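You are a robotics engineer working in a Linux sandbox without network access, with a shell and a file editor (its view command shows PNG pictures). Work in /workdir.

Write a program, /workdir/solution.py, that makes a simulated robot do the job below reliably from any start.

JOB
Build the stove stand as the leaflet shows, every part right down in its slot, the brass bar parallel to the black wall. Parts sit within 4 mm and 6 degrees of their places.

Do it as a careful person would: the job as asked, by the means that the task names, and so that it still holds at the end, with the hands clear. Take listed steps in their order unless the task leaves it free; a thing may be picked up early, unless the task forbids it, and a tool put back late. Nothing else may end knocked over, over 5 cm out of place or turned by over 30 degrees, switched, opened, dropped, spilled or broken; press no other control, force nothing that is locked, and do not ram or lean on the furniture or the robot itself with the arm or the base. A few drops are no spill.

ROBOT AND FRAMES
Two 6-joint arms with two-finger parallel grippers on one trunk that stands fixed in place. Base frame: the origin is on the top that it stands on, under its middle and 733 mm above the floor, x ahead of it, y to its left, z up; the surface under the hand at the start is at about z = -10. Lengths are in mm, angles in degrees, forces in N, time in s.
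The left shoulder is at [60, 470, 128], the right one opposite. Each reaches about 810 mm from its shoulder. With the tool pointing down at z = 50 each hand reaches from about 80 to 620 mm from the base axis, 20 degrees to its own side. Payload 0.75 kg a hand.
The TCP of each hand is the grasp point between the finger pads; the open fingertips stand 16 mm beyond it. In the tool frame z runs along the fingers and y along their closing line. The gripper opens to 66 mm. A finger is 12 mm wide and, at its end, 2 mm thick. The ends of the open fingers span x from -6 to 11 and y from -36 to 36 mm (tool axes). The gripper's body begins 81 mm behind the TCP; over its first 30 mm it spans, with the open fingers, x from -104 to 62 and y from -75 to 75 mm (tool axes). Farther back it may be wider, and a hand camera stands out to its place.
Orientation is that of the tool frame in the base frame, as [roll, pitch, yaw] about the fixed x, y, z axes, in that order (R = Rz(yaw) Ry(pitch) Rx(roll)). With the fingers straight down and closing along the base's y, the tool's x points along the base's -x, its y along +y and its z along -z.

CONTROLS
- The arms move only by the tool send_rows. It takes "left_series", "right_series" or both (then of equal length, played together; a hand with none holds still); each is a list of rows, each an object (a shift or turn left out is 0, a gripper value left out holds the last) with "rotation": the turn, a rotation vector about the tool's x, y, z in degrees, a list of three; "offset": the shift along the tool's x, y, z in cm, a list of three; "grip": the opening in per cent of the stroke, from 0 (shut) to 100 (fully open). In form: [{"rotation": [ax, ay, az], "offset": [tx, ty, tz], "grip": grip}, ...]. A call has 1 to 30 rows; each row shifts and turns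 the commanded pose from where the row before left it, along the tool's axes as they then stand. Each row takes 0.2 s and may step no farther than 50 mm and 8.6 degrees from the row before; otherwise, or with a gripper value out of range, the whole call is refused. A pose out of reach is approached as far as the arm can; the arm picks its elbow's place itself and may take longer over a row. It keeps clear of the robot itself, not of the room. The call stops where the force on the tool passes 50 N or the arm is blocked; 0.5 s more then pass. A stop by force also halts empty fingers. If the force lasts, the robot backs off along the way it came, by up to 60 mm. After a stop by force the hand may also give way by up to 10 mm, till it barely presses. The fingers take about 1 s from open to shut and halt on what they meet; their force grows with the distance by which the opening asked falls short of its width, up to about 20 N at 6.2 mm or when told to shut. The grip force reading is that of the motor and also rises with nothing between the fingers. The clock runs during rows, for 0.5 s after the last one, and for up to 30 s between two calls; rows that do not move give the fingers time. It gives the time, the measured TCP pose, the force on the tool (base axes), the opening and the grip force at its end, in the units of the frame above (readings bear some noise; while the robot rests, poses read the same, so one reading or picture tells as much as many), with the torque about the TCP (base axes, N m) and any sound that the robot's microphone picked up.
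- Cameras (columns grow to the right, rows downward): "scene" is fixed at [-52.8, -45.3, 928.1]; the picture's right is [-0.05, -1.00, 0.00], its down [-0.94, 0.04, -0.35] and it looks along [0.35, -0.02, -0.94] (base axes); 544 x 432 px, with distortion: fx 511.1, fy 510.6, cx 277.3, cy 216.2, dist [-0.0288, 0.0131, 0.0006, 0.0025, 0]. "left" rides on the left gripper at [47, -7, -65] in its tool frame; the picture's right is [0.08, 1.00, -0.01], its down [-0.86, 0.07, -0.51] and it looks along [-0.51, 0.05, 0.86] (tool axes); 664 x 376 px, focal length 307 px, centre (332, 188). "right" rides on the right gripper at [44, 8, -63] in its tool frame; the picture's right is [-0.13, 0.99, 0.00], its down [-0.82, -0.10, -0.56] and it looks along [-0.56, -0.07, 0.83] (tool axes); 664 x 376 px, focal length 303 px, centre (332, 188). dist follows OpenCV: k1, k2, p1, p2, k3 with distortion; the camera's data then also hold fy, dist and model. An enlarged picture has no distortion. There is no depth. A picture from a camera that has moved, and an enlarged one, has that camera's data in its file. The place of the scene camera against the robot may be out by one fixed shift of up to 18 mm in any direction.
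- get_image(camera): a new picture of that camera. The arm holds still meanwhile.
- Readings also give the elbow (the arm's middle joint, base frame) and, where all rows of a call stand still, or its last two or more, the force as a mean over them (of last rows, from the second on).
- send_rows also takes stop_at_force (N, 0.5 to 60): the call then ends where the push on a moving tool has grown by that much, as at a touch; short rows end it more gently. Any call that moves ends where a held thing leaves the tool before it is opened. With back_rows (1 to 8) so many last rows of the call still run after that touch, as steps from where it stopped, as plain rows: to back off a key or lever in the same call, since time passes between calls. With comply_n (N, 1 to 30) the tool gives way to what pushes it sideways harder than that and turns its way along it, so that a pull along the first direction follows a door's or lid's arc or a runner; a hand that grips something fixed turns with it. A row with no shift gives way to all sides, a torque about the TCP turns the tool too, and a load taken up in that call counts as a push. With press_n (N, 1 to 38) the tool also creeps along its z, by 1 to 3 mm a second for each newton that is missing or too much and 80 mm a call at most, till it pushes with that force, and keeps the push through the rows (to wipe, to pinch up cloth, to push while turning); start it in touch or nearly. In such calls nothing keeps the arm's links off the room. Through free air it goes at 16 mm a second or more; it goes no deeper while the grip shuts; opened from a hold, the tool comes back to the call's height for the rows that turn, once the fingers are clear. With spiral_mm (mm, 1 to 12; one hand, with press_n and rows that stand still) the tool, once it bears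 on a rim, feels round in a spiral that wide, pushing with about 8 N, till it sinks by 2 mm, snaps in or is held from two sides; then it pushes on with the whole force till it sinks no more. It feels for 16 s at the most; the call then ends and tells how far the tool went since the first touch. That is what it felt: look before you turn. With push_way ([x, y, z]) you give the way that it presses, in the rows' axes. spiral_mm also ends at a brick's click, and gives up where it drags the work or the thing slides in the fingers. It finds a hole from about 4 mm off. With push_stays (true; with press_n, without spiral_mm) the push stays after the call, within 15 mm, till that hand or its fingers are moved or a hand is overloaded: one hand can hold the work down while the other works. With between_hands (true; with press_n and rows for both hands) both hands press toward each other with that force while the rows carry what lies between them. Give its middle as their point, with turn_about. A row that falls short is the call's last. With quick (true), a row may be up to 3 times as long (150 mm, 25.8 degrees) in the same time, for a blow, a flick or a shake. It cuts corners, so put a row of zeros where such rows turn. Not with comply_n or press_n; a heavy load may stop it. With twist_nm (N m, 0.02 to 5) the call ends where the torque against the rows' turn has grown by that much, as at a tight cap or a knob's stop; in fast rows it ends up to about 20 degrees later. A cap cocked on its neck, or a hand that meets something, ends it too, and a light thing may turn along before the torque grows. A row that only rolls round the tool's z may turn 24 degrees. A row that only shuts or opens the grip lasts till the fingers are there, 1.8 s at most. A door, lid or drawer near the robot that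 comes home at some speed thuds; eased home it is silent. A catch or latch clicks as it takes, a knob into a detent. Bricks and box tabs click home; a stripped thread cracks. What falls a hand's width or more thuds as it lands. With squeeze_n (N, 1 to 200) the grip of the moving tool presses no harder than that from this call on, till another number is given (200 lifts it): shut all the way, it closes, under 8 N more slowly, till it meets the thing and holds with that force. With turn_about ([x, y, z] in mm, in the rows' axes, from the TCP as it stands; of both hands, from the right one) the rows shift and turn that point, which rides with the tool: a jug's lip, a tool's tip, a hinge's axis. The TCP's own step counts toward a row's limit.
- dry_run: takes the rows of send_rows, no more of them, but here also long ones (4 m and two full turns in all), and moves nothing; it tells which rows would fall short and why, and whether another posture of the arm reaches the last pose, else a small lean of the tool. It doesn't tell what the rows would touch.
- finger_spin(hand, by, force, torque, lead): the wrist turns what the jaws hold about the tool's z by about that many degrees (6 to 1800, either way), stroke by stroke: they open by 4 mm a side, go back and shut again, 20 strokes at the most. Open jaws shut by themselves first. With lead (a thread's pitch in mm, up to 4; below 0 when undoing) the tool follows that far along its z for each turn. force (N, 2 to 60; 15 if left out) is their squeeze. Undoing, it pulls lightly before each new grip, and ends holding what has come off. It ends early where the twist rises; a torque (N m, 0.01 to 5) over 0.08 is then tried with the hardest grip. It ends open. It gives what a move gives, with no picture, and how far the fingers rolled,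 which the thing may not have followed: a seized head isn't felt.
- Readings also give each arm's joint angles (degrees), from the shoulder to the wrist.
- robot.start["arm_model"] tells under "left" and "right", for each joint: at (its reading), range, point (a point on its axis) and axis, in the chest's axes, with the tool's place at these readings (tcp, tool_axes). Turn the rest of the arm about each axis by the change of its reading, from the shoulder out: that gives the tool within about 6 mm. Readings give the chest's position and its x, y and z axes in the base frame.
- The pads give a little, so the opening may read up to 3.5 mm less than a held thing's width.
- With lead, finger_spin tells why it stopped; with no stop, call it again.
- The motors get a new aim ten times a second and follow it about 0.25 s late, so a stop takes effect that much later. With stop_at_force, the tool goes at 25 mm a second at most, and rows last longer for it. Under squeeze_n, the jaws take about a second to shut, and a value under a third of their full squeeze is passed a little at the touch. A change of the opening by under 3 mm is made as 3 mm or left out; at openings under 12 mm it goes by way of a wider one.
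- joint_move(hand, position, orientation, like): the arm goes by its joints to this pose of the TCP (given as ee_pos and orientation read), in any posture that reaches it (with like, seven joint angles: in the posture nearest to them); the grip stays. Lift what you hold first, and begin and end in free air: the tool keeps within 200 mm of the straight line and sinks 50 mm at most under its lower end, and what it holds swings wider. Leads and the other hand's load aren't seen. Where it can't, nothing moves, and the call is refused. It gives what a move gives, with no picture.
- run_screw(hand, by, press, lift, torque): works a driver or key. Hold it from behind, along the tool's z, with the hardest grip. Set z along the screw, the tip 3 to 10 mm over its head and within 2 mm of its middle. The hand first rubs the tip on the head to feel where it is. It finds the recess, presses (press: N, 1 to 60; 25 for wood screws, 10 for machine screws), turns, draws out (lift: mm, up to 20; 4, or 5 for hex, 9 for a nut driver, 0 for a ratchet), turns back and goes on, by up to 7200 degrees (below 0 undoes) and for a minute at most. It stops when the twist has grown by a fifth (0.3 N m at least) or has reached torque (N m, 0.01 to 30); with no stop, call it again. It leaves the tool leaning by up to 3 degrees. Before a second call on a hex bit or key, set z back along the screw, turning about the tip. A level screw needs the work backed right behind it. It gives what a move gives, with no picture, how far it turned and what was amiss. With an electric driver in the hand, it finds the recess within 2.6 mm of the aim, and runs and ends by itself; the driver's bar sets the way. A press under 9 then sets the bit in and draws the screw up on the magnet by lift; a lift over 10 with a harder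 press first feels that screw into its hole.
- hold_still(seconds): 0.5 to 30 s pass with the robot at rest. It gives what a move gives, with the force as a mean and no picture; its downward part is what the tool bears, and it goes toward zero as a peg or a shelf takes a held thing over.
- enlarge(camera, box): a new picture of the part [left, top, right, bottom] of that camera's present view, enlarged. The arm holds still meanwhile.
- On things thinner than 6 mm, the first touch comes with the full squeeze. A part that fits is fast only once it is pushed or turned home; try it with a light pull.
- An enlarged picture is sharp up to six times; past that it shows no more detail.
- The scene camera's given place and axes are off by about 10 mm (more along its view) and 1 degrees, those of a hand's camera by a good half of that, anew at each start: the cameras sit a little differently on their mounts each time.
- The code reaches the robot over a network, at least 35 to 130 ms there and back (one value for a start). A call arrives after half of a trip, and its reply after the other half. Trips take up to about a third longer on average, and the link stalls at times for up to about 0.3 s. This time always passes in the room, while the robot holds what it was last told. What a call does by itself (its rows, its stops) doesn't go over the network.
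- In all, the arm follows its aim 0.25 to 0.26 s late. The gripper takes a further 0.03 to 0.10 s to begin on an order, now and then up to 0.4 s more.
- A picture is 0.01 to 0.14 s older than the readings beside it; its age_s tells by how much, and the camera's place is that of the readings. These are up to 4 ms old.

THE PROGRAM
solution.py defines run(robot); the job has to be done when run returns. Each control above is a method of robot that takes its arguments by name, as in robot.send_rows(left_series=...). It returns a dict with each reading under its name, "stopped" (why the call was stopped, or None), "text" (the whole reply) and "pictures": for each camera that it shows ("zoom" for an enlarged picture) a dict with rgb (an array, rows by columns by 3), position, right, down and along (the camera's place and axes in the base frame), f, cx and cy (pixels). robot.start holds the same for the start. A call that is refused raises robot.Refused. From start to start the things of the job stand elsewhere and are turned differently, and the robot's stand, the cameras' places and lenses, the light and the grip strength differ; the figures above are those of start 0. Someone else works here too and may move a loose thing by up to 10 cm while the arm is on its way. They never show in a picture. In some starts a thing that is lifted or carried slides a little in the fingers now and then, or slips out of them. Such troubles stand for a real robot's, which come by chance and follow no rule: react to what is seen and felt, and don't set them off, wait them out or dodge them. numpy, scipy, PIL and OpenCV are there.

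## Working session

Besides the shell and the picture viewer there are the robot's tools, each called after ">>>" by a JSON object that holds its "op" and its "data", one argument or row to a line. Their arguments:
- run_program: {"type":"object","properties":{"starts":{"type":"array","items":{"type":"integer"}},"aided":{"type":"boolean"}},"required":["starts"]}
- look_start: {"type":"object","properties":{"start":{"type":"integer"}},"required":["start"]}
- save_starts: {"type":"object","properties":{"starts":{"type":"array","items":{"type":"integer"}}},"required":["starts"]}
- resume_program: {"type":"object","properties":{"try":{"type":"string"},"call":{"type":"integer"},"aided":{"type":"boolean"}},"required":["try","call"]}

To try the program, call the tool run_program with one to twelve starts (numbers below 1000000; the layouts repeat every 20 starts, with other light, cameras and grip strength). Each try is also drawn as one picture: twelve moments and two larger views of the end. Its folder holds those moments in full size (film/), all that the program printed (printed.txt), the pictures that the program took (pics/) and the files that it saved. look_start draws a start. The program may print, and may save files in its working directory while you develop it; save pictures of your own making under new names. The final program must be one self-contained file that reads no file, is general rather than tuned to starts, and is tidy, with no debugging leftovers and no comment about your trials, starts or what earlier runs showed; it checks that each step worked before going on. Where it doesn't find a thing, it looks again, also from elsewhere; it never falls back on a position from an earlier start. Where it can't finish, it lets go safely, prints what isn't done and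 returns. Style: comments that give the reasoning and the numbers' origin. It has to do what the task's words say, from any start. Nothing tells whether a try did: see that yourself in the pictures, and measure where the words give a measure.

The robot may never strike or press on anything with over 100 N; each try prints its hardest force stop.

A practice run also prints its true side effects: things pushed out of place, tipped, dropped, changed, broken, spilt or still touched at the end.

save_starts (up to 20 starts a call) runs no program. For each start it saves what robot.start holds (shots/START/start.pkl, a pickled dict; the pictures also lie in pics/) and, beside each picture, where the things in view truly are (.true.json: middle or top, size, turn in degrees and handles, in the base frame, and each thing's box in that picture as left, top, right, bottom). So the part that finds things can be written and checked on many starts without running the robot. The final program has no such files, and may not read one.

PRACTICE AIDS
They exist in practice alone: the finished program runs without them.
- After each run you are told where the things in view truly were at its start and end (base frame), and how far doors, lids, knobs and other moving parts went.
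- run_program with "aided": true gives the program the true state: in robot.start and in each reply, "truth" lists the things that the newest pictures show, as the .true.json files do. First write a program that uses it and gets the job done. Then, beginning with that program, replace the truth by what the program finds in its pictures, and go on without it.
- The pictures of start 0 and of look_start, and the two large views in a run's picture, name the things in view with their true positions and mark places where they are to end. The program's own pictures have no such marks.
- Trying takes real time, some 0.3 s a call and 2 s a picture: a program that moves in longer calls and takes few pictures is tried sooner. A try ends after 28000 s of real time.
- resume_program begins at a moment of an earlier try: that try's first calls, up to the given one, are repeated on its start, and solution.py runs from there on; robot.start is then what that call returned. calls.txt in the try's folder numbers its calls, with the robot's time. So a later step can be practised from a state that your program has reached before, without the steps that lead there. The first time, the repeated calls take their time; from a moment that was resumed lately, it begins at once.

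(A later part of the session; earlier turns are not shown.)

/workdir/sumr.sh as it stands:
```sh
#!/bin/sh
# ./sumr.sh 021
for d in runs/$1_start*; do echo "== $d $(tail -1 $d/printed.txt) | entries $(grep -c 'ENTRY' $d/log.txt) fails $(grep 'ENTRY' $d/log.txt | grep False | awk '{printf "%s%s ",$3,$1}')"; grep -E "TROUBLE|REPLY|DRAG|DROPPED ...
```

```bash
cd /workdir && cat src/e_survey.py src/g_drag.py src/h_rescue.py src/z_job.py
```

```text
# ---------------------------------------------------------------- calibration

# Two rounds of poses from which to look over the table: swing, lean and radius of Arm.folded().
ROUNDS = (((0, 10, 260), (35, 10, 260), (70, 0, 220), (105, 0, 180)),
          ((-15, 0, 180), (20, 0, 180), (50, 10, 300), (85, 0, 260), (120, 0, 180)))
# From where to see the foot, so that every joint varies: the arguments of Arm.viewpoint().
SIGHTS = ((350, 10, 0, 0), (360, 35, 0, 0), (285, 20, 40, 0), (245, 5, 0, 80), (245, 5, 0, -80),
          (285, 20, -40, 0))
TABLE = (310, 0), (410, 660)        # the middle and half size of all that the arms reach
# A shape that is truly there has 0.7 to 1 of its edges borne out, a wrong one 0.2 to 0.5.
FOUND = 0.6


def tour(scene, arm, lookouts):
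    scene.park(scene.other(arm))
    for lookout in lookouts:
        scene.travel(arm, arm.folded(*lookout))
        yield scene.look(arm)


def calibrate_mount(scene, arm):
    """Finds where the camera truly sits on the hand, from the open fingers in its pictures."""
    outline, views = finger_shape(STROKE), []
    for view in tour(scene, arm, ROUNDS[0]):
        views.append(view.moved(arm.mount, fingers=[]))
        if len(views) > 1:
            fit = Fit(Shape(outline.points, outline.directions), np.eye(4),
                      spread(5, 5, 5, .4, .4, .4), views[-2:], trials=4000)
            note("mount", arm.side, untwist(fit.pose)[:3], fit.support)
            if fit.support > FOUND:
                arm.mount = inv(fit.pose) @ arm.mount
                return
    raise Trouble(f"the {arm.side} camera doesn't show its fingers")


def sight_foot(scene, view, middle, half):
    """The foot's pose and size in one picture, or None. Size and distance are not yet told apart."""
    overhead, options = Overhead([view], middle, half), []
    for size in 1.07 ** np.arange(-3, 4):
        rests = [shift(z=scene.table + FOOT_TOP * (1 - size)) @ R for R in turns(72)[:18]]
        (score, guess), = overhead.find(SHAPES["foot"].scaled(size), rests, count=1)
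        options.append((score, size, guess))
    _, size, guess = max(options)
    fit = Fit(SHAPES["foot"].scaled(size), guess, spread(6, 6, 15, 3, 3, 3), [view], trials=3000)
    show("sight", fit)
    # With this much freedom, a false fit gets up to two thirds of its edges borne out.
    return (fit.pose, size) if fit.support > 0.8 and fit.count > 150 else None


def gather_sightings(scene, arm):
    """Looks at the foot from several sides. Gives the joint readings with its pose and size."""
    for view in tour(scene, arm, ROUNDS[0][1:] + ROUNDS[1]):
        first, sightings = sight_foot(scene, view, *TABLE), []
        if not first:
            continue
        target = np.r_[first[0][:2, 3], scene.table + FOOT_TOP]
        for sight in SIGHTS:
            scene.travel(arm, arm.within_reach(arm.viewpoint(target, *sight)))
            found = sight_foot(scene, scene.look(arm), target[:2], (200, 200))
            if found:
                sightings.append((arm, arm.joints(), *found))
                target[:2] = found[0][:2, 3]
        if len(sightings) >= 4:
            return sightings
    raise Trouble(f"the {arm.side} camera doesn't find the foot")


def calibrate(scene):
    """Fits the joints' errors and the kit's size so that all sightings show one level foot."""
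    sightings = []
    for arm in scene.arms:
        calibrate_mount(scene, arm)
        sightings += gather_sightings(scene, arm)
    first = sightings[0][2]
    # What a camera truly measures is the pose of a foot of unit size in its own frame.
    measured = []
    for arm, q, foot, size in sightings:
        foot = min((foot @ R for R in turns(4)), key=lambda T: angle_between(T, first))
        seen = inv(arm.forward(q) @ arm.mount) @ foot
        measured.append((arm, q, seen[:3, 3] / size, seen[:3, :3]))

    def unpack(p):
        own = {arm: (c[:10], about(FINGERTIP, twist(np.r_[0, 0, 0, c[10:]])) @ arm.mount)
               for arm, c in zip(scene.arms, p[5:].reshape(2, 13) * DEG)}
        return pose(p[:3]) @ turn(Z, p[3] * DEG), 1 + p[4] / 100, own

    def misfit(p):
        level, scale, own = unpack(p)
        # Joints are off by a few degrees, and the camera is turned by about half a degree.
        result = [p[5:] / np.tile([2] * 10 + [0.6] * 3, 2)]
        for arm, q, position, axes in measured:
            calibration, mount = own[arm]
            camera = arm.forward(q + arm.joint_error(q, calibration)) @ mount
            error = untwist(inv(level) @ camera @ pose(position * scale, axes))
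            result.append(error / spread(1, 1, 1, .25, .25, .25))
        return np.concatenate(result)

    start = np.r_[first[:3, 3], yaw_of(first) / DEG, np.zeros(27)]
    solution = least_squares(misfit, start, loss="soft_l1", f_scale=2, max_nfev=60, ftol=1e-4)
    note("joints", len(sightings), solution.x[:5], solution.fun[26:].reshape(-1, 6).std(0))
    level, scene.scale, own = unpack(solution.x)
    for arm in scene.arms:
        arm.calibration, arm.mount = own[arm]
    scene.foot, scene.table = Thing("foot", scene.scale, level), level[2, 3]
    scene.things.append(scene.foot)


# ---------------------------------------------------------------- finding the things

# Each thing's colour, the height and width of the patch that has it, and its least share there.
TINTS = {"foot": ("grey", 24, 120, .5), "plate holder": ("wood", 20, 120, .45),
         "post holder": ("wood", 20, 50, .6), "dish": ("brass", 10, 40, .6),
         "burner": ("purple", 15, 50, .08)}


def overview(scene, lookouts):
    return [view for arm in scene.arms if not scene.on(arm) for view in tour(scene, arm, lookouts)]


def ever_wider(scene, thing, views):
    """Batches of views to search in: those at hand or of its last place, then the whole table."""
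    if views:
        yield views, TABLE
    else:
        last = np.r_[thing.pose()[:2, 3], scene.table]
        arm = scene.nearest_arm(last)
        scene.face(arm, last)
        yield [scene.look(arm)], (last[:2], (260, 260))
    for lookouts in ROUNDS[::-1]:
        yield overview(scene, lookouts), TABLE


def search(scene, thing, views=()):
    """Finds a thing that stands on the table, and makes sure by a close look."""
    colour, height, width, share = TINTS[thing.name]
    cover = [planes for shape in scene.obstacles() for planes in shape.solids]
    spins = turns(120)[:1 if thing.round else 120 // len(thing.turns)]
    sigma = spread(8, 8, 3, .6, .6, .01 if thing.round else 3)
    # A holder's long edges and its row of slots also fit some way along from its true place.
    slips = range(-60, 61, 15) if thing.kind == "holder" else [0]
    last = thing.pose()
    for batch, area in ever_wider(scene, thing, views):
        overhead = Overhead(batch, *area, cover)
        tint = overhead.tint(colour, scene.table + height)
        # Wood that goes on far around is the floor.
        bonus = 0.4 * np.minimum(smoothed(tint, width) / share, 1)
        bonus -= 0.3 * (colour == "wood") * smoothed(tint, 330)
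        for score, guess in overhead.find(thing.shape, [shift(z=scene.table) @ R for R in spins], bonus):
            note("candidate", thing.name, score, guess[:2, 3], yaw_of(guess) / DEG)
            if score < 0.5:
                break
            thing.put(min((guess @ R for R in thing.turns), key=lambda T: angle_between(T, last)))
            arm = scene.nearest_arm(guess[:3, 3])
            scene.face(arm, guess[:3, 3])
            view = scene.look(arm, [thing], 60)
            fit = max((scene.fit(thing, sigma, [view], thing.pose() @ shift(x)) for x in slips),
                      key=lambda fit: fit.count)
            if fit.support > FOUND and fit.count > 50:
                thing.put(fit.pose)
                scene.lost.remove(thing)
                return
    raise Trouble(f"the {thing.name} isn't to be found")


def find_leaflet(scene, views):
    """Finds the leaflet's lower edge, a long straight line on the table, to keep clear of it."""
    cover = [planes for shape in scene.obstacles() for planes in shape.grown(8).solids]
    overhead = Overhead(views, (530, 0), (270, 600), cover)
    line = Shape.drawn([np.outer((-170, 170), X)], [], 4)
    rests = [shift(z=scene.table + 2) @ turn(Z, angle * DEG) for angle in range(-130, -50, 2)]
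    (score, middle), = overhead.find(line, rests, count=1)
    # It goes on to either side for as long as the edge shows, on the whole.
    scores = overhead.scores(line.scaled(0.02).at(pose(-middle[:3, 3] * (1, 1, 0)) @ middle))
    ends = []
    for side in (-1, 1):
        steps = side * np.arange(150, 350, CELL)
        evidence = overhead.read(scores, apply(middle, np.outer(steps, X)))
        ends.append(steps[np.argmax(np.cumsum(evidence - 0.15))] + side * 10)
    note("leaflet", score, middle[:2, 3], yaw_of(middle) / DEG, ends)
    if score > 0.25:
        # It is up to 300 high and leans back by at least 0.6 of that.
        half, centre = np.ptp(ends) / 2, np.mean(ends)
        face = [rectangle(half, 1, z, centre, 0.6 * z) for z in range(30, 301, 30)]
        scene.fixtures.append(bulk(rectangle(half, 110, 0, centre, 110), *face).at(middle))


def look_round(scene, thing):
    """Pictures of a thing from three sides, each placed by the thing itself."""
    arm, views = scene.nearest_arm(thing.pose()[:3, 3]), []
    for heading in (0, 45, -45):
        scene.face(arm, thing.pose()[:3, 3], heading)
        view = scene.look(arm, [thing], 50)
        fit = scene.fit(thing, spread(5, 5, 3, .6, .6, 1.5), [view])
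        if fit.support > FOUND:
            view.camera = thing.pose() @ inv(fit.pose) @ view.camera
            views.append(view)
    if len(views) < 2:
        raise scene.lose(thing)
    return views


def sort_plates(holder, views):
    """The plate holder's slots: those of the red walls, the black wall, the brass bar, the rest."""
    def colours(x, z):
        """On the face of a plate in a slot, at a height. Edge-on, the face is easily missed."""
        points = np.array([(x, y, z) for y in range(-40, 41, 4)]) * holder.scale
        points = apply(holder.pose(), points)
        slants = [abs(unit(view.camera[:3, 3] - points[10]) @ holder.pose()[:3, 0])
                  for view in views]
        return np.hstack([view.sample(view.project(points)[None])[:, view.shows(points)]
                          for view, slant in zip(views, slants) if slant > 0.3 * max(slants)]
                         + [np.full((1, 1, 3), 128, np.float32)])

    # Walls reach up to 76, bars to 34. Above a bar one sees the holder's wood.
    slots = sorted(PLATE_SLOTS, key=lambda x: -coloured(colours(x, 60), "red").mean())
    note("slots", [(colours(x, 60).shape[1], round(float(coloured(colours(x, 60), "red").mean()), 2), int(np.median(colours(x, 60)[..., 0])), round(float(coloured(colours(x, 29), "brass").mean()), 2)) for x in PLATE_SLOTS])
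    slots[3:] = sorted(slots[3:], key=lambda x: np.median(colours(x, 60)[..., 0]))
    slots[4:] = sorted(slots[4:], key=lambda x: -coloured(colours(x, 29), "brass").mean())
    note("slots", slots)
    return slots


def stock(scene, holder):
    """Sees which part stands in which slot of a holder, and how."""
    views, s = look_round(scene, holder), scene.scale
    if holder.name == "post holder":
        names, slots = ["post"] * 4, POST_SLOTS
    else:
        names = ["red wall"] * 3 + ["black wall", "brass bar", "steel bar"]
        slots = sort_plates(holder, views)
    for name, x in zip(names, slots):
        local = shift(x * s, 0, SLOT_FLOOR[name.split()[-1]] * s) @ turn(Z, 90 * DEG)
        scene.things.append(Thing(name, s, local, holder))
    for part in scene.on(holder):
        fit = scene.fit(part, PLAY[part.kind], views)
        if fit.support > FOUND:
            part.put(fit.pose, holder)


def survey(scene):
    for arm in scene.arms:
        arm.reset_aim()
        arm.open_to(STROKE)
    calibrate(scene)
    views = overview(scene, ROUNDS[0])
    for name in ("plate holder", "post holder", "burner", "dish"):
        thing = Thing(name, scene.scale, np.eye(4))
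        scene.things.append(thing)
        scene.lost.append(thing)
        search(scene, thing, views)
        if name == "post holder":
            find_leaflet(scene, views)
            for holder in scene.things[1:3]:
                stock(scene, holder)


# ---------------------------------------------------------------- sliding the foot

Drag = namedtuple("Drag", "stretch lever arm socket path")
EASY_REACH = 580        # from the shoulder to the wrist, with the elbow still bent by 36 degrees


def stretch(scene, foot, steps):
    """By how many mm the farthest of some seats overtaxes the arm that fetches its part."""
    result, pitch = -np.inf, 20 * DEG
    for name, seat in steps:
        part = scene.supply(name)[0]
        arm = scene.nearest_arm(part.pose()[:3, 3])
        top = apply(foot @ seat, (part.entry() + part.height + 10) * Z)
        ways = np.array([(foot @ seat @ R)[:3, 0] for R in part.turns])
        wrists = top + arm.links[2] * (np.cos(pitch) * Z + np.sin(pitch) * ways)
        result = max(result, norm(wrists - arm.shoulder, axis=1).min() - EASY_REACH)
    return result


def hook(arm, point):
    """The tool's pose with the shut fingers' tips at a point."""
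    T = arm.within_reach(pose(point) @ turn(Z, arm.bearing(point)) @ DOWN, 0.3)
    return T @ pose(-FINGERTIP)


def leverage(arm, point, way):
    """The lever by which a pull at a point loads the arm's weak first joint."""
    radius, T = (point - arm.shoulder) * (1, 1, 0), hook(arm, point)
    if arm.strain(shift(z=50) @ T) > 0.9 or -T[2, 2] < np.cos(30 * DEG):
        return np.inf
    # Pushing outward makes the hand bear down on the foot, which is worse than any lever.
    return abs(np.cross(radius, way)[2]) if radius @ way < 0 else norm(radius) + radius @ way


def possible_drags(scene, steps):
    """The straight pulls at a socket that keep the foot clear of everything."""
    s, start, obstacles = scene.scale, scene.foot.pose(), scene.obstacles(scene.foot)
    outline = bulk(rectangle(75 * s, 75 * s, 5), rectangle(75 * s, 75 * s, 12))
    margin = min(15, distance(outline.at(start), obstacles) - 1)
    for (i, j), R in product(CORNERS, turns(24)):
        # The fingers' wedge goes 11 mm into a socket.
        socket = np.array([i * SOCKET_OFFSET, j * SOCKET_OFFSET, FOOT_TOP - 11]) * s
        step, path = 10 * R[:3, 0], [start]
        loads = [leverage(arm, apply(start, socket), R[:3, 0]) for arm in scene.arms]
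        while len(path) < 20:
            # A flat thing that is pulled at one point swings round behind it like a trailer.
            # Pushed, it would swerve to either side.
            point = apply(path[-1], socket)
            lever = (point - path[-1][:3, 3]) * (1, 1, 0)
            swing = np.cross(lever, step)[2] / ((90 * s) ** 2 + lever @ lever)
            path = path + [pose(step) @ about(point, turn(Z, swing)) @ path[-1]]
            if lever @ step < -200 or distance(outline.at(path[-1]), obstacles) < margin:
                break
            yield Drag(max(stretch(scene, path[-1], steps), -12), min(loads),
                       scene.arms[np.argmin(loads)], socket, path)


def drag_foot(scene, arm, socket, path):
    """Pulls the foot through some poses, and tells whether the arm was strong enough."""
    foot = scene.foot
    scene.travel(arm, shift(z=50) @ hook(arm, apply(path[0], socket)))
    arm.open_to(STROKE)
    locate(scene, arm, foot)
    hooks = [hook(arm, apply(foot.pose() @ inv(path[0]) @ T, socket)) for T in path]
    arm.open_to(0)
    arm.reach(shift(z=17) @ hooks[0])
    arm.align(shift(z=17) @ hooks[0], FINGERTIP, lambda: norm((arm.pose() - hooks[0])[:2, 3]) / 2)
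    arm.nudge((hooks[0] - arm.pose())[2, 3] * Z)
    came = arm.drag(hooks[1:])
    tip = apply(arm.pose(), FINGERTIP)
    end = min(path, key=lambda T: norm(apply(T, socket) - tip))
    foot.put(pose((tip - apply(end, socket)) * (1, 1, 0)) @ end)
    arm.lift(55)
    scene.face(arm, foot.pose()[:3, 3])
    arm.open_to(STROKE)
    view = scene.look(arm, [foot], 40)
    fit = max((scene.fit(foot, spread(6, 6, 2, .4, .4, 5), [view],
                         about(tip, turn(Z, swing * DEG)) @ foot.pose())
               for swing in range(-24, 25, 12)), key=lambda fit: fit.support)
    if fit.support < FOUND:
        raise scene.lose(foot)
    foot.put(fit.pose)
    return came


def bring_foot_in_reach(scene, steps):
    """Slides the foot, which is too heavy to lift, till the arms can do some steps on it."""
    bearable = 700
    for _ in range(8):
        now = stretch(scene, scene.foot.pose(), steps)
        note("stretch", now)
        if now < 8:
            return
        drags = [drag for drag in possible_drags(scene, steps)
                 if drag.stretch < now - 7 and drag.lever < bearable]
        if not drags:
            return
        drag = min(drags, key=lambda drag: drag.stretch + len(drag.path) / 2 + drag.lever / 30)
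        note("DRAG", now, drag.stretch, drag.lever, drag.arm.side, drag.socket, d6(inv(drag.path[0]) @ drag.path[-1]))
        # The forecast is rough, so look again after 80 mm.
        if not drag_foot(scene, drag.arm, drag.socket, drag.path[:9]):
            bearable = 0.7 * drag.lever


def recover(scene, thing):
    if thing.name not in TINTS:
        dropped(scene, thing)
    search(scene, thing)


# ---------------------------------------------------------------- the job

def leaflet_steps(scene):
    """The leaflet's steps, as a part's name and its seat in the foot's frame."""
    s, foot, sides = scene.scale, scene.foot.pose(), turns(4)

    def far_first(seats, arm):
        return sorted(seats, key=lambda seat: -norm((foot @ seat)[:3, 3] - arm.shoulder))

    posts = [R @ shift(SOCKET_OFFSET * s, SOCKET_OFFSET * s, SOCKET_FLOOR * s) for R in sides]
    front, *rest = sorted(sides, key=lambda R: (foot @ R)[0, 1])
    wall = shift(0, SOCKET_OFFSET * s, FOOT_TOP * s)
    bar = front @ shift(z=(FOOT_TOP + WALL_HEIGHT - NOTCH_DEPTH) * s)
    return [("dish", shift(z=RECESS_FLOOR * s)),
            ("burner", shift(z=(RECESS_FLOOR + DISH_FLOOR) * s)),
            *(("post", seat) for seat in far_first(posts, scene.arms[0])),
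            *(("red wall", seat) for seat in far_first([R @ wall for R in rest], scene.arms[1])),
            ("black wall", front @ wall), ("brass bar", bar), ("steel bar", bar @ sides[1])]


def step_back(scene):
    """Gets both hands into free air after a step that failed."""
    for arm in scene.arms:
        for part in scene.on(arm):
            if not holds(arm, part.width()):
                scene.lose(part)
        if not scene.on(arm):
            arm.open_to(arm.gap() + 13)
        with suppress(Trouble):
            scene.rise(arm)


def assemble(scene):
    failures = 0
    while len(scene.built) < 12:
        checkpoint(scene)
        try:
            for thing in list(scene.lost):
                recover(scene, thing)
            done = len(scene.built)
            if done <= 2:       # the sockets are still free to pull the foot by
                (name, seat), *later = leaflet_steps(scene)[done:]
                if done == 2 or not make_plan(scene, scene.supply(name), seat):
                    if not any(map(scene.on, scene.arms)) and len(scene.on(scene.foot)) <= 2:
                        bring_foot_in_reach(scene, [(name, seat)] + later * (done == 2))
                scene.steps = leaflet_steps(scene)
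            name, seat = scene.steps[done]
            plan = make_plan(scene, scene.supply(name), seat)
            if not plan:
                raise Trouble(f"no arm can bring the {name} to its place")
            if plan.part.site is not plan.arm:
                pick(scene, plan)
            place(scene, plan)
            failures = 0
        except Trouble as trouble:
            note("TROUBLE", trouble)
            step_back(scene)
            failures += 1
            if failures > 5:
                raise


def run(robot):
    scene = Scene(robot)
    try:
        survey(scene)
        assemble(scene)
        print("The stand is built.")
    except Trouble as trouble:
        print(f"Not done: {trouble}.")
    for arm in scene.arms:
        scene.park(arm)
```

```bash
cd /workdir && cat src/f_handle.py dev/h0.py; ./sumr.sh 023
```

```text
# ---------------------------------------------------------------- planning

Plan = namedtuple("Plan", "cost arm part grip seat")


def effort(scene, arm, T, rise, hand, obstacles):
    """The cost of working at a tool pose that is reached from straight above."""
    strain = max(arm.strain(T), arm.strain(shift(z=rise) @ T))
    if strain > 1:
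        return np.inf
    body = scene.room(GRIPPER_BODY.at(T), obstacles)
    if body < 5 or scene.room(hand.at(T), obstacles) < 0:
        return np.inf
    return 2 * strain ** 2 + max(0, 1 - body / 30) + 0.3 * (arm.inverse(T)[5] / np.pi) ** 2


def make_plan(scene, parts, seat):
    """The easiest way to bring one of some like parts to a seat on the foot, or None."""
    hand = gripper_shape(min(STROKE, parts[0].width() + 12))
    rise = max(42, parts[0].entry() + 20)
    best = Plan(np.inf, *[None] * 4)
    for part in [part for part in parts if part.site in scene.arms] or parts:
        obstacles, held = scene.obstacles(part), part.site in scene.arms
        options = [((0, inv(part.local)), part.site)] if held else product(part.grips(), scene.arms)
        for (cost, grip), arm in options:
            if cost >= best.cost:
                continue
            picks = [0] if held else [effort(scene, arm, part.pose() @ R @ grip, 52, hand, obstacles)
                                      for R in part.turns]
            if cost + min(picks) >= best.cost:
                continue
            puts = [effort(scene, arm, scene.foot.pose() @ seat @ R @ grip, rise, hand, obstacles)
                    for R in part.turns]
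            if cost + min(picks) + min(puts) < best.cost:
                best = Plan(cost + min(picks) + min(puts), arm, part, grip,
                            seat @ part.turns[np.argmin(puts)])
                relabel = part.turns[np.argmin(picks)]
    if best.arm: note("PLAN", best.part.name, best.arm.side, best.cost, np.arccos(-best.grip[2, 2]) / DEG)
    if best.arm is None:
        return None
    best.part.local = best.part.local @ relabel       # the same pose, with y as the closing line
    return best


def watch(scene, plan):
    """Sends the free hand to where it sees the part over its seat, and a plate not edge-on."""
    arm, part, foot = scene.other(plan.arm), plan.part, scene.foot
    mouth = foot.pose() @ shift(z=part.entry() + 5) @ plan.seat
    busy = [gripper_shape(20).at(mouth @ plan.grip)]
    points, target = apply(mouth, part.shape.points[::5]), apply(mouth, part.height / 2 * Z)
    cover = [planes for shape in scene.obstacles(part) + busy for planes in shape.solids]
    passes = [blend(plan.arm.pose(), shift(z=30) @ mouth @ plan.grip, k / 3) for k in range(4)]
    obstacles = scene.obstacles() + busy + [scene.limb(plan.arm, T) for T in passes]

    def merit(T):
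        if arm.strain(T) > 0.9 or scene.room(scene.limb(arm, T), obstacles) < 30:
            return -np.inf
        sight = unit((T @ arm.mount)[:3, 3] - target)
        facing = abs(sight @ mouth[:3, 1]) + (len(part.turns) > 2)
        return (arm.would_see(T, points, cover) + min(facing, 0.55)
                + 0.5 * arm.would_see(T, foot.placed().points[::5]))

    middle = (target + foot.pose()[:3, 3] + 100 * Z) / 2
    choices = [arm.viewpoint(middle, far, lean, heading) for far, lean, heading
               in product((350, 430), (42, 30, 18), (0, -25, 25, -50, 50))] + [arm.folded(45)]
    merits, now = np.array([merit(T) for T in choices]), merit(arm.pose())
    note("watch", merits.max(), now)
    for k in np.argsort(-merits + 0.003 * np.arange(len(merits)))[:4]:
        if merits[k] > now + 0.15 and not scene.route(arm, choices[k])[1]:
            scene.travel(arm, choices[k])
            break


# ---------------------------------------------------------------- measuring at the work

def locate(scene, arm, part):
    """Measures a part that is about to be picked, as this arm sees it."""
    base = part.site or part
    sigma = spread(6, 6, 3, .6, .6, .01 if base.round else 1.5)
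    fit = scene.fit(base, sigma, [scene.look(arm, [base, part], 20)])
    # From so near, a part that has shifted in its slot spoils much of its holder's fit.
    if fit.support < (0.4 if part.site else FOUND):
        raise scene.lose(base)
    base.put(fit.pose)
    if part.site:
        fit = scene.fit(part, PLAY[part.kind], [scene.look(arm, [part])])
        if fit.support < 0.5:
            raise scene.lose(part)
        part.put(fit.pose, base)


def both_views(scene, arm, part):
    """A picture from each hand, both placed by the stand as the first one sees it."""
    foot, views = scene.foot, []
    for eye in (arm, scene.other(arm)):
        view = scene.look(eye, [foot, part, *scene.on(foot)])
        for wider in (1, 3):
            fit = scene.fit(foot, wider * spread(2.5, 2.5, 1.5, .3, .3, .8), [view], without=part)
            if fit.support > FOUND:
                if not views:
                    foot.put(fit.pose)
                view.camera = foot.pose() @ inv(fit.pose) @ view.camera
                views.append(view)
                break
    if not views:
        raise scene.lose(foot)
    return views


def between_pads(part):
    """A held part's pose in the tool frame, centred and squared up as the flat pads force it."""
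    return twist(untwist(part.local @ part.grip) * (1, 0, 1, 0, 1, 0)) @ inv(part.grip)


def measure_held(scene, arm, part):
    """Measures how a part sits in the fingers. It may have slid down or swivelled in them."""
    views, guess = both_views(scene, arm, part), arm.pose() @ between_pads(part)
    sigma = spread(2.5, .7, 3, .8, 3, .01 if part.round else .8)
    depth = part.height - apply(inv(part.local), FINGERTIP)[2]
    fits = {slide: scene.fit(part, sigma, views, shift(z=-slide) @ guess)
            for slide in range(-8, max(1, int(depth)), 8)}
    fit = fits[max(fits, key=lambda slide: fits[slide].merit - 0.001 * abs(slide))]
    if fit.support < FOUND:
        fit = scene.fit(part, sigma * (3, 2, 3, 2, 6, 1), views, guess)
    if fit.support < 0.5:
        raise Trouble(f"the {part.name} doesn't show in the fingers")
    part.put(fit.pose, arm)
    note("grip", part.kind, d6(part.local @ part.grip), [round(f.support, 2) for f in fits.values()])
    return views


def mouth_of(scene, part, seat, views):
    """The pose, in the foot's frame, at which a part begins to enter its seat.

    The parts that take it have some play in their own seats, so they are measured too.
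    """
    mouth = shift(z=part.entry()) @ seat

    def tops(kind, axis):
        """The tops of the two parts of a kind that lie on an axis of the mouth, in its frame."""
        found = []
        for guide in scene.built:
            if guide.kind == kind and abs((inv(seat) @ guide.local)[1 - axis, 3]) < 20:
                fit = scene.fit(guide, spread(.6, .3, .3, .7, .7, 1), views)
                if fit.support > FOUND:
                    guide.put(fit.pose, scene.foot)
                found.append(apply(inv(mouth) @ guide.local, guide.height * Z))
        note("tops", kind, found)
        return sorted(found, key=lambda top: top[axis])

    if part.kind in ("wall", "bar"):
        a, b = tops("post" if part.kind == "wall" else "wall", 0)
        middle = (a + b) / 2
        if part.name == "brass bar":        # its lap has to line up with the other two notches
            middle[0] = np.mean(tops("wall", 1), axis=0)[0]
        if part.name == "steel bar":
            lap, = tops("bar", 0)
            middle[:2] = lap[0], (middle[1] + 2 * lap[1]) / 3
        mouth = mouth @ pose(middle) @ turn(Z, np.arctan2(*(b - a)[1::-1]))
    if part.kind == "burner":
        dish, = (thing for thing in scene.built if thing.kind == "dish")
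        mouth[:2, 3] = dish.local[:2, 3]
    return mouth


def seated(scene, part, seat, T):
    """Whether a part at T is well within the 4 mm and 6 degrees that the job allows."""
    error = inv(scene.foot.pose() @ seat) @ T
    middle = part.height / 2 * Z
    turned = untwist(error)[3:] * (1, 1, not part.round)
    note("seated?", part.name, apply(error, middle) - middle, turned / DEG)
    return norm(apply(error, middle) - middle) < 3.2 and norm(turned) < 5 * DEG


# ---------------------------------------------------------------- picking and placing

def holds(arm, width):
    """Empty fingers shut to zero, and the pads give by up to 3.5 mm."""
    return max(0.25, width - 3.5) < arm.gap() < width + 2.5


def pick(scene, plan):
    _, arm, part, grip, _ = plan
    clear = part.height - apply(grip, FINGERTIP)[2] + 6     # fingertips just over its top
    arm.open_to(STROKE)
    scene.travel(arm, shift(z=clear + 20) @ part.pose() @ grip)
    watch(scene, plan)
    arm.reach(shift(z=clear + 14) @ part.pose() @ grip)
    locate(scene, arm, part)
    goal = part.pose() @ grip
    arm.open_to(part.width() + 13)
    play = np.array([2.5, min(2, (arm.gap() - part.width()) / 3)])
    for _ in range(4):
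        arm.reach(shift(z=clear) @ goal)
        if np.all(abs((arm.pose() - goal)[:2, 3] @ goal[:2, :2]) < play):
            break
    for _ in range(3):
        if (arm.pose() - goal)[2, 3] > 2:
            arm.nudge((goal - arm.pose())[2, 3] * Z)
    note("at", d6(inv(goal) @ arm.pose()))
    if norm((arm.pose() - goal)[:3, 3]) > 7:
        raise Trouble(f"the fingers don't get round the {part.name}")
    arm.open_to(0)
    note("shut", d6(inv(goal) @ arm.pose()), arm.gap(), part.width())
    if not holds(arm, part.width()):
        raise Trouble(f"the fingers missed the {part.name}")
    part.put(part.pose(), arm)
    part.grip = grip
    scene.rise(arm)


def insert(scene, plan):
    """One try at bringing the part from over its seat right down into it."""
    _, arm, part, _, seat = plan
    # The steel bar meets the brass bar's top before it gets to the notches.
    clear = (BAR_HEIGHT - NOTCH_DEPTH) * scene.scale * (part.name == "steel bar")
    arm.reach(shift(z=part.entry() + clear + 7) @ scene.foot.pose() @ seat @ inv(part.local))
    mouth = mouth_of(scene, part, seat, measure_held(scene, arm, part))
    mouth, home = scene.foot.pose() @ mouth, scene.foot.pose() @ seat

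    def depth():
        return (mouth - part.pose())[2, 3]

    def misfit():
        reach, along, across = SLACK[part.kind]
        ends = np.outer((-reach, reach), X) * scene.scale
        return abs((apply(inv(mouth) @ part.pose(), ends) - ends)[:, :2] / (along, across)).max()

    arm.align(shift(z=clear + 4) @ mouth @ inv(part.local), part.local[:3, 3], misfit)
    note("aligned", d6(inv(mouth) @ part.pose()))
    arm.nudge((depth() - 7) * Z)
    note("ENTRY", part.kind, depth() > 3.3, d6(inv(mouth) @ part.pose()), arm.force())
    if depth() < 3.3:
        return False
    # All parts slide home by their own weight, and pressing would also pull the hand sideways.
    # The arm presses with about 1 N per mm, so short strokes keep a jam gentle.
    lag = 0
    while part.entry() - depth() > 2 and lag < 9:
        stroke, before = min(part.entry() - depth(), 22), depth()
        arm.nudge(-stroke * Z, 45)
        lag = max(0, lag + stroke - (depth() - before))
        note("down", d6(inv(mouth) @ part.pose()), part.entry(), lag, arm.force())
    if part.entry() - depth() > 3:
        return False
    for _ in range(3):      # nothing but the hand centres a bar along its notches
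        if part.kind == "bar" and norm((home - part.pose())[:2, 3]) > 1.5:
            arm.nudge((home - part.pose())[:3, 3] * (1, 1, 0), 20)
            note("centre", d6(inv(home) @ part.pose()), arm.force())
    # A part that is caught can slide or swivel in the fingers while the hand goes on down. Few of
    # its edges show now, so another pose has to fit clearly better to be believed.
    views = both_views(scene, arm, part)
    fit = scene.fit(part, PLAY[part.kind] / 2, views, home)
    other = scene.fit(part, spread(4, 1, 6, 1, 10, .01), views)
    note("home?", fit.support, other.support)
    return fit.support > max(0.4, other.support - 0.15) and seated(scene, part, seat, fit.pose)


def place(scene, plan):
    _, arm, part, _, seat = plan
    # The first look is from high enough for a part that has slid down in the fingers.
    over = shift(z=part.entry() + 32) @ scene.foot.pose() @ seat @ inv(part.local)
    scene.travel(arm, arm.within_reach(over, 1))
    watch(scene, plan)
    measure_held(scene, arm, part)
    for _ in range(6):
        if insert(scene, plan):
            break
        scene.rise(arm)
    else:
        raise Trouble(f"the {part.name} doesn't go in")
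    arm.open_to(part.width() + 16)
    part.put(part.pose(), scene.foot)
    arm.lift(42)
    scene.rise(arm)
    arm.open_to(STROKE)
    views = both_views(scene, arm, part)
    fit = scene.fit(part, 1.5 * PLAY[part.kind], views, scene.foot.pose() @ seat)
    if fit.support < 0.5:
        raise scene.lose(part)
    part.put(fit.pose, scene.foot)
    if not seated(scene, part, seat, fit.pose):
        raise Trouble(f"the {part.name} isn't right down in its place")
    scene.built[part] = seat


# ---- dev harness
import pickle, time, os
np.set_printoptions(precision=2,suppress=True,linewidth=220)
NAMES={'cast foot':'foot','priming dish':'dish','purple burner':'burner','grooved post':'post','vented wall':'red wall','port wall':'black wall','brass cross bar':'brass bar','steel cross bar':'steel bar','post holder':'post holder','plate holder':'plate holder','leaflet':'leaflet'}
def tpose(t): return shift(t['centre'][0],t['centre'][1],t['foot_top_z'][0])@turn(Z,t['yaw']*DEG)
CALLS=[0];TIME=[0]
def note(*a):
    with open('log.txt','a') as f: print(f'[{CALLS[0]}]',*[round(float(x),2) if isinstance(x,(float,np.floating)) else x for x in a],file=f)
def d6(T): return untwist(T)/spread(*[1]*6)
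BEST={}
def show(tag,fit):
    note('   ',tag,d6(inv(fit.guess)@fit.pose),'sup',fit.support,fit.count)
    if BEST.get((CALLS[0],tag),-1)>fit.support: return
    BEST[CALLS[0],tag]=fit.support
    os.makedirs('ov',exist_ok=True)
    pl=fit.shape.at(fit.pose)
    for i,v in enumerate(fit.views):
        im=v.rgb.copy();ok=v.shows(pl.points,pl.solids+fit.cover)
        for u in v.project(pl.points[ok]).round().astype(int): im[u[1],u[0]]=(0,255,0)
        cv2.putText(im,f'{CALLS[0]} {tag} {fit.support:.2f}',(3,14),0,.5,(0,0,255),1)
        cv2.imwrite(f'ov/{CALLS[0]:04d}_{tag.replace(" ","_")}{i}.jpg',im[...,::-1],[cv2.IMWRITE_JPEG_QUALITY,90,cv2.IMWRITE_JPEG_SAMPLING_FACTOR,cv2.IMWRITE_JPEG_SAMPLING_FACTOR_444])
class Wrap:
    def __init__(s,r): s._r=r;s.start=r.start;s.Refused=r.Refused
    def __getattr__(s,n):
        def f(**k):
            CALLS[0]+=1;r=getattr(s._r,n)(**k);TIME[0]=r.get('t',TIME[0])
            extra=[l for l in r['text'].split('\n') if any(w in l for w in('short','sound','heard','thud','click'))]
            if r.get('stopped') or extra: note('REPLY',r.get('t'),r.get('stopped'),extra)
            if r.get('truth'): TRUTH[:]=r['truth']
            return r
        return f
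TRUTH=[]
def flat(sc):
    A={a:a.side for a in sc.arms}
    ref=lambda x:None if x is None else A[x] if x in A else sc.things.index(x)
    return dict(calls=CALLS[0],rd={k:v for k,v in sc.arms[0].readings.items() if k!='pictures'},arms=[{k:getattr(a,k) for k in('calibration','aim','lead','mount')} for a in sc.arms],
      things=[(t.name,t.scale,t.local,ref(t.site)) for t in sc.things],grips=[t.grip for t in sc.things],fx=[(f.points,f.directions,f.solids) for f in sc.fixtures[len(ROBOT_STANDS):]],scale=sc.scale,table=sc.table,
      lost=[ref(t) for t in sc.lost],built=[(ref(t),s) for t,s in sc.built.items()],steps=getattr(sc,'steps',None),truth=list(TRUTH))
def checkpoint(sc):
    note('CHECKPOINT',len(sc.built),TIME[0]);pickle.dump(flat(sc),open(f'ck{CALLS[0]}.pkl','wb'))
def unflat(w,d):
    sc=Scene(w);CALLS[0]=d['calls']
    sc.arms[0].readings.update(d['rd'])
    for a,s in zip(sc.arms,d['arms']): a.__dict__.update(s)
    sc.things=[Thing(n,s,l) for n,s,l,_ in d['things']]
    for t,(*_,r) in zip(sc.things,d['things']): t.site=None if r is None else sc.things[r] if isinstance(r,int) else sc.arms[r=='right']
    for t,g in zip(sc.things,d.get('grips',[])): t.grip=g
    sc.fixtures+=[Shape(*f) for f in d['fx']];sc.scale,sc.table=d['scale'],d['table'];sc.foot=sc.things[0]
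    sc.lost=[sc.things[i] for i in d['lost']];sc.built={sc.things[i]:s for i,s in d['built']};sc.steps=d['steps']
    return sc
def restore(robot,path):
    w=Wrap(robot);w.start=dict(pickle.load(open(os.path.dirname(path)+'/start.pkl','rb')));pickle.dump(w.start,open('start.pkl','wb'))
    return unflat(w,pickle.load(open(path,'rb')))
def vflat(v): return dict(rgb=v.rgb,f=v.f,cx=v.centre[0]+.5,cy=v.centre[1]+.5),v.camera,v.fingers
class Quit(BaseException): pass
def dropped(sc,thing):
    p=np.r_[thing.pose()[:2,3],sc.table];vs=[];note('DROPPED',thing.name,thing.pose()[:3,3]);print('DROPPED',thing.name,thing.pose()[:3,3].round(),CALLS[0])
    for a in sorted(sc.arms,key=lambda a:norm(p-a.shoulder)):
        a.open_to(STROKE)
        for h in(-40,40):
            if norm(p-a.shoulder)<720:
                with suppress(Trouble): sc.face(a,p,h);vs.append(sc.look(a))
    pickle.dump(dict(flat(sc),views=[vflat(v) for v in vs]),open(f'drop{CALLS[0]}.pkl','wb'))
    raise Quit
_run=run
def run(robot):
    pickle.dump(robot.start,open('start.pkl','wb'))
    with suppress(Quit): _run(Wrap(robot))
== runs/023_start60 The stand is built. | entries 12 fails 
== runs/023_start61 The stand is built. | entries 21 fails post[312] post[322] post[329] post[342] post[348] post[356] post[371] post[381] post[387] 
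[141] DRAG 137.94 32.47 428.35 right [-59.33 -59.33  14.83] [-141.91   39.12   -0.19    0.02   -0.14  -40.56]
[155] DRAG 139.83 91.78 282.91 left [-59.33  59.33  14.83] [-40.37  27.67  -0.21  -0.02  -0.     3.54]
[171] DRAG 96.17 74.71 140.94 right [-59.33  59.33  14.83] [-47.18 -32.1   -0.1   -0.02  -0.05  23.8 ]
[191] DRAG 84.81 75.93 248.21 right [-59.33  59.33  14.83] [-15.39   1.49  -0.06  -0.02   0.     4.37]
[214] TROUBLE the fingers don't get round the post
[216] DRAG 83.54 36.87 388.77 right [-59.33 -59.33  14.83] [-89.08  87.95  -0.41   0.2   -0.03 -48.5 ]
[239] TROUBLE the fingers don't get round the post
[241] DRAG 83.24 36.56 389.06 right [-59.33 -59.33  14.83] [-89.09  87.93  -0.56   0.23  -0.08 -48.5 ]
[357] TROUBLE the post doesn't go in
== runs/023_start63 The stand is built. | entries 12 fails 
[134] DRAG 76.55 -12 31.24 right [-52.39  52.39  13.1 ] [-86.5   20.64   0.21   0.03  -0.04  17.74]
== runs/023_start68 The stand is built. | entries 12 fails 
[133] DRAG 83.44 7.08 257.52 right [-45.75  45.75  11.44] [-140.28  -51.98   -0.47   -0.15   -0.05   50.69]
[153] DRAG 58.34 -12 289.26 right [-45.75 -45.75  11.44] [-56.89  -3.88  -0.22   0.07   0.02 -18.13]
== runs/023_start69 The stand is built. | entries 14 fails 
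== runs/023_start70 The stand is built. | entries 13 fails 
[113] TROUBLE the burner isn't where it should be
== runs/023_start72 The stand is built. | entries 14 fails post[161] post[167] 
== runs/023_start74 Not done: the plate holder isn't where it should be. | entries 0 fails 
== runs/023_start75 Not done: no arm can bring the dish to its place. | entries 6 fails dish[103] dish[109] dish[115] dish[122] dish[127] dish[136] 
[137] TROUBLE the dish doesn't go in
[138] TROUBLE no arm can bring the dish to its place
[139] TROUBLE no arm can bring the dish to its place
[140] TROUBLE no arm can bring the dish to its place
[141] TROUBLE no arm can bring the dish to its place
[142] TROUBLE no arm can bring the dish to its place
== runs/023_start77 The stand is built. | entries 12 fails 
[90] TROUBLE the dish isn't where it should be
[145] DRAG 126.13 42.57 34.09 right [-50.33 -50.33  12.58] [-62.64 -64.61   0.06   0.     0.     0.53]
[165] DRAG 57.32 2.63 413.94 left [-50.33  50.33  12.58] [-161.65   25.17   -0.07   -0.01   -0.01   29.45]
[185] DRAG 48.2 -2.15 309.16 right [-50.33 -50.33  12.58] [-40.2   -4.69   0.01   0.    -0.06 -11.94]
== runs/023_start78 The stand is built. | entries 12 fails 
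[135] DRAG 21.35 -6.7 57.89 right [-46.92  46.92  11.73] [-24.82   7.04   0.09   0.03   0.01   6.7 ]
== runs/023_start79 The stand is built. | entries 12 fails 
[134] DRAG 57.87 -12 351.19 right [51.37 51.37 12.84] [-40.64  37.5    0.41   0.12  -0.18  28.  ]
```

```bash
cd /workdir && cut -c1-200 runs/023_start75/log.txt | sed -n '25,150p'; ls runs/023_start75 runs/023_start75/ov | head -100
```

```text
[31] route right 0 22 30
[33]     sight [ 2.42  1.18 -1.46 -1.86 -2.15 -1.47] sup 0.99 350
[33] route right 0 22 30
[35]     sight [ 0.12  1.42 -1.82 -2.03 -2.27 -1.39] sup 1.0 352
[35] route right 0 22 30
[37]     sight [ 0.87  1.67 -1.47 -1.74 -2.49 -0.21] sup 0.97 342
[37] route right 0 22 30
[39]     sight [-0.03 -4.89  6.81 -2.15 -2.1  -0.8 ] sup 0.99 345
[39] route right 0 22 30
[41]     sight [ 0.52  2.53 -4.1  -1.88 -2.1  -1.38] sup 0.99 328
[41] route right 0 22 30
[44]     sight [ 1.62 -0.26 -0.26 -1.58 -2.71 -1.33] sup 1.0 312
[44] route right 0 22 30
[46]     sight [ 8.73  2.32 -8.99 -1.27 -2.63 -0.9 ] sup 0.97 341
[46] joints 12 [270.78  74.15   1.17   7.62  -2.04] [0.45 0.27 0.47 0.52 0.49 0.29]
[46] route right 0 22 30
[47] route left 0 22 30
[49] route left 0 22 30
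[51] route left 0 22 30
[53] route left 0 22 30
[55] route left 0 22 30
[56] route right 0 22 30
[58] route right 0 22 30
[60] route right 0 22 30
[62] route right 0 22 30
[64] candidate plate holder 0.79 [ 503. -309.] 120.0
[64] route right 0 22 30
[66]     plate holder [-0.16  4.77 -0.97  1.04  0.65 -0.41] sup 0.59 173
[66]     plate holder [22.69  4.66 -1.57  1.08  0.15 -0.82] sup 0.66 200
[66]     plate holder [30.01  1.45  1.54  0.3   0.09 -0.89] sup 0.97 254
[66]     plate holder [15.02  1.45  1.55  0.3   0.09 -0.89] sup 0.97 254
[66]     plate holder [ 0.01  1.46  1.53  0.3   0.1  -0.89] sup 0.97 253
[66]     plate holder [-14.98   1.45   1.54   0.29   0.09  -0.89] sup 0.97 253
[66]     plate holder [-29.98   1.44   1.55   0.3    0.09  -0.89] sup 0.97 253
[66]     plate holder [-27.16   4.03  -1.66   1.02  -0.38  -1.2 ] sup 0.75 195
[66]     plate holder [-3.36  2.86 -1.04  0.91 -0.22 -1.11] sup 0.66 162
[66] candidate post holder 0.74 [485. 276.] 99.0
[66] route left 0 22 30
[68]     post holder [16.57  3.26 -1.39  0.54 -0.07  0.83] sup 0.63 125
[68]     post holder [26.52  3.65 -1.36  0.59  0.13  0.94] sup 0.77 154
[68]     post holder [32.27  4.03 -1.46  0.57 -0.27  0.76] sup 0.9 198
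[68]     post holder [17.28  4.03 -1.47  0.58 -0.27  0.75] sup 0.9 197
[68]     post holder [ 2.29  4.04 -1.47  0.59 -0.28  0.75] sup 0.9 198
[68]     post holder [-12.7    4.05  -1.5    0.59  -0.29   0.74] sup 0.9 197
[68]     post holder [-27.68   4.07  -1.56   0.58  -0.31   0.73] sup 0.89 194
[68]     post holder [-19.41   4.44  -1.53   0.62  -0.05   0.87] sup 0.68 150
[68]     post holder [-17.5    4.57  -1.32   0.54   0.01   0.91] sup 0.66 133
[68] leaflet 0.51 [593.  69.] -100.0 [np.int64(-253), np.int64(178)]
[68] route right 0 22 30
[70]     plate holder [ 0.37 -0.14 -0.22 -0.04 -0.01 -0.04] sup 0.95 248
[70] route right 0 22 30
[72]     plate holder [-0.35 -0.16 -0.08  0.06 -0.07  0.03] sup 0.98 243
[72] route right 0 22 30
[74]     plate holder [-0.4  -0.99 -1.14 -0.09 -0.2   0.06] sup 0.87 226
[74] slots [(43, 0.0, 160, 0.95), (43, 0.0, 133, 0.0), (64, 0.0, 36, 0.0), (64, 0.98, 89, 0.0), (64, 0.59, 96, 0.0), (22, 0.95, 75, 0.0)]
[74] slots [19, 95, 57, -19, -95, -57]
[74]     red wall [-0.73 -0.06  0.56 -0.1   0.44 -0.  ] sup 0.96 680
[74]     red wall [-2.04  0.21 -0.11  0.16  0.04  0.28] sup 0.75 529
[74]     red wall [-0.69 -0.11  0.47 -0.13  0.5   0.04] sup 0.94 662
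[74]     black wall [-1.43  0.73  0.11  0.56  0.19 -0.46] sup 0.68 477
[74]     brass bar [-0.12  0.11  0.2  -0.06  0.21 -0.05] sup 0.86 475
[74]     steel bar [ 0.13  0.86  0.44  2.16  0.1  -0.09] sup 0.93 464
[74] route left 0 22 30
[76]     post holder [ 0.07 -0.04 -0.37  0.06 -0.1  -0.12] sup 0.92 201
[76] route left 0 22 30
[78]     post holder [ 0.26 -0.23  1.28 -0.24  0.45  0.16] sup 0.9 178
[78] route left 0 22 30
[80]     post holder [ 0.17 -0.48  0.07  0.05  0.17  0.1 ] sup 0.86 189
[80]     post [-0.2  -0.03  0.69  0.05  0.21 -1.73] sup 0.93 918
[80]     post [-0.36 -0.02  0.7   0.01  0.21  0.15] sup 0.95 939
[80]     post [-0.16 -0.07  0.71 -0.06  0.05 -0.49] sup 0.92 905
[80]     post [-0.17 -0.04  0.52 -0.14  0.17 -0.03] sup 0.92 899
[80] candidate burner 0.79 [206. 339.] 0.0
[80] route left 0 22 30
[82]     burner [-0.46  8.35 -1.09 -0.03  0.22  0.  ] sup 0.91 132
[82] candidate dish 0.92 [503. -15.] 0.0
[82] route right 0 22 30
[84]     dish [ 1.97  1.8   0.29  0.06  0.22 -0.  ] sup 0.82 122
[84] CHECKPOINT 0 165.8
[84] PLAN dish right 1.3 16.0
[84] PLAN dish right 1.3 16.0
[85] route right 0 21.11 30
[87] watch 1.99 1.32
[87] route left 0 22 30
[87] route left 0 22 30
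[90]     dish [ 1.63 -0.1  -0.13  0.3   0.27 -0.  ] sup 0.97 112
[93] at [-0.87  2.76  3.37 -0.14 -0.39 -0.3 ]
[94] shut [-0.92  2.85  3.36 -0.17 -0.4  -0.21] 1.2 0.98
[95] route right 150 22 30
[96] watch 1.99 1.99
[97]     foot [-0.22 -0.04 -0.87 -0.09 -0.2  -0.06] sup 0.99 76
[98]     foot [-1.7   0.03  0.28  0.13  0.34  0.05] sup 0.97 292
[98]     dish [ 2.45  0.79 -7.53 -1.21  0.62  0.  ] sup 0.84 173
[98]     dish [ 2.41  0.74  0.45 -1.23  0.62  0.  ] sup 0.83 171
[98]     dish [ 2.38  0.69  8.44 -1.24  0.62  0.  ] sup 0.82 172
[98] grip dish [-1.7   1.21 -3.87  1.18  1.02  0.33] [0.84, 0.83, 0.82]
[100]     foot [-0.15 -0.24 -0.35  0.03  0.01  0.04] sup 0.93 52
[101]     foot [-1.61  0.23  0.58  0.1   0.32  0.02] sup 1.0 302
[101]     dish [ 0.11  0.64 -7.21 -0.73 -0.66  0.  ] sup 0.82 170
[101]     dish [ 0.07  0.84  0.79 -0.81 -0.61  0.  ] sup 0.81 167
[101]     dish [ 0.01  0.98  8.67 -0.9  -0.49  0.  ] sup 0.82 170
[101] grip dish [-1.43  1.15 -4.28  0.78  0.4   0.22] [0.82, 0.81, 0.82]
[102]   align [-0.68  0.34  0.2 ] 0.68 0.77
[102] aligned [ 0.61 -0.43  4.71 -0.11 -0.27  0.2 ]
[103] ENTRY dish False [ 0.74 -0.54 -2.2   0.06  0.05  0.59] [-1.9 -0.2 13.1]
[106]     foot [-0.19  0.25  0.14  0.04  0.02 -0.02] sup 0.95 53
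[107]     foot [-1.45  0.02  0.46  0.07  0.3   0.04] sup 1.0 300
[107]     dish [-0.03  0.56 -7.84 -1.11  0.14  0.  ] sup 0.84 173
[107]     dish [-0.1   0.66  0.13 -1.12  0.13 -0.  ] sup 0.84 174
[107]     dish [-0.16  0.77  8.12 -1.15  0.15  0.  ] sup 0.83 173
[107] grip dish [-1.5   1.09 -3.85  1.08  0.54  0.3 ] [0.84, 0.84, 0.83]
[108]   align [ 0.27 -0.3  -0.24] 0.25 0.42
[108] aligned [-0.24  0.34  4.16  0.22  0.07 -0.24]
[109] ENTRY dish False [-0.72 -0.52 -2.65  0.01  0.49  0.05] [-0.3 -0.2  8.2]
[112]     foot [ 0.29 -0.03 -0.11 -0.07  0.    0.04] sup 0.95 55
[113]     foot [-1.31 -0.21  0.64  0.1   0.24  0.06] sup 1.0 300
[113]     dish [ 0.04  0.67 -7.22 -0.85  0.05  0.  ] sup 0.83 172
[113]     dish [ 0.07  0.84  0.84 -0.76 -0.09  0.  ] sup 0.82 169
[113]     dish [ 0.07  0.97  8.84 -0.77 -0.09  0.  ] sup 0.84 173
[113] grip dish [-1.41  1.13 -4.32  0.73  0.45  0.21] [0.83, 0.82, 0.84]
[114]   align [ 0.58 -0.48  0.1 ] -0.66 0.7
[114] aligned [-0.52  0.56  3.29  0.1  -0.    0.1 ]
[115] ENTRY dish False [-0.88  0.15 -2.23  0.09  0.51  0.35] [-0.4  3.  11.4]
[118]     foot [-0.21 -0.05 -0.32  0.14 -0.   -0.01] sup 0.9 47
[119]     foot [-1.11 -0.13  1.01 -0.04  0.24  0.08] sup 1.0 304
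[119]     dish [-0.    0.67 -7.65 -0.93  0.06 -0.  ] sup 0.83 172
runs/023_start75:
calls.txt
ck138.pkl
ck139.pkl
ck140.pkl
ck141.pkl
ck142.pkl
ck84.pkl
film
film.png
log.txt
ov
pics
printed.txt
solution.py
start.pkl

runs/023_start75/ov:
0011_sight0.jpg
0013_sight0.jpg
0015_sight0.jpg
0017_sight0.jpg
0019_sight0.jpg
0022_sight0.jpg
0024_sight0.jpg
0031_sight0.jpg
0033_sight0.jpg
0035_sight0.jpg
0037_sight0.jpg
0039_sight0.jpg
0041_sight0.jpg
0044_sight0.jpg
0046_sight0.jpg
0066_plate_holder0.jpg
0068_post_holder0.jpg
0070_plate_holder0.jpg
0072_plate_holder0.jpg
0074_black_wall0.jpg
0074_black_wall1.jpg
0074_black_wall2.jpg
0074_brass_bar0.jpg
0074_brass_bar1.jpg
0074_brass_bar2.jpg
0074_plate_holder0.jpg
0074_red_wall0.jpg
0074_red_wall1.jpg
0074_red_wall2.jpg
0074_steel_bar0.jpg
0074_steel_bar1.jpg
0074_steel_bar2.jpg
0076_post_holder0.jpg
0078_post_holder0.jpg
0080_post0.jpg
0080_post1.jpg
0080_post2.jpg
0080_post_holder0.jpg
0082_burner0.jpg
0084_dish0.jpg
0090_dish0.jpg
0097_foot0.jpg
0098_dish0.jpg
0098_dish1.jpg
0098_foot0.jpg
0100_foot0.jpg
0101_dish0.jpg
0101_dish1.jpg
0101_foot0.jpg
0106_foot0.jpg
0107_dish0.jpg
0107_dish1.jpg
0107_foot0.jpg
0112_foot0.jpg
0113_dish0.jpg
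0113_dish1.jpg
0113_foot0.jpg
0118_foot0.jpg
0119_dish0.jpg
0119_dish1.jpg
0119_foot0.jpg
0125_foot0.jpg
0126_dish0.jpg
0126_dish1.jpg
0126_foot0.jpg
0130_foot0.jpg
0131_dish0.jpg
0131_dish1.jpg
0131_foot0.jpg
```

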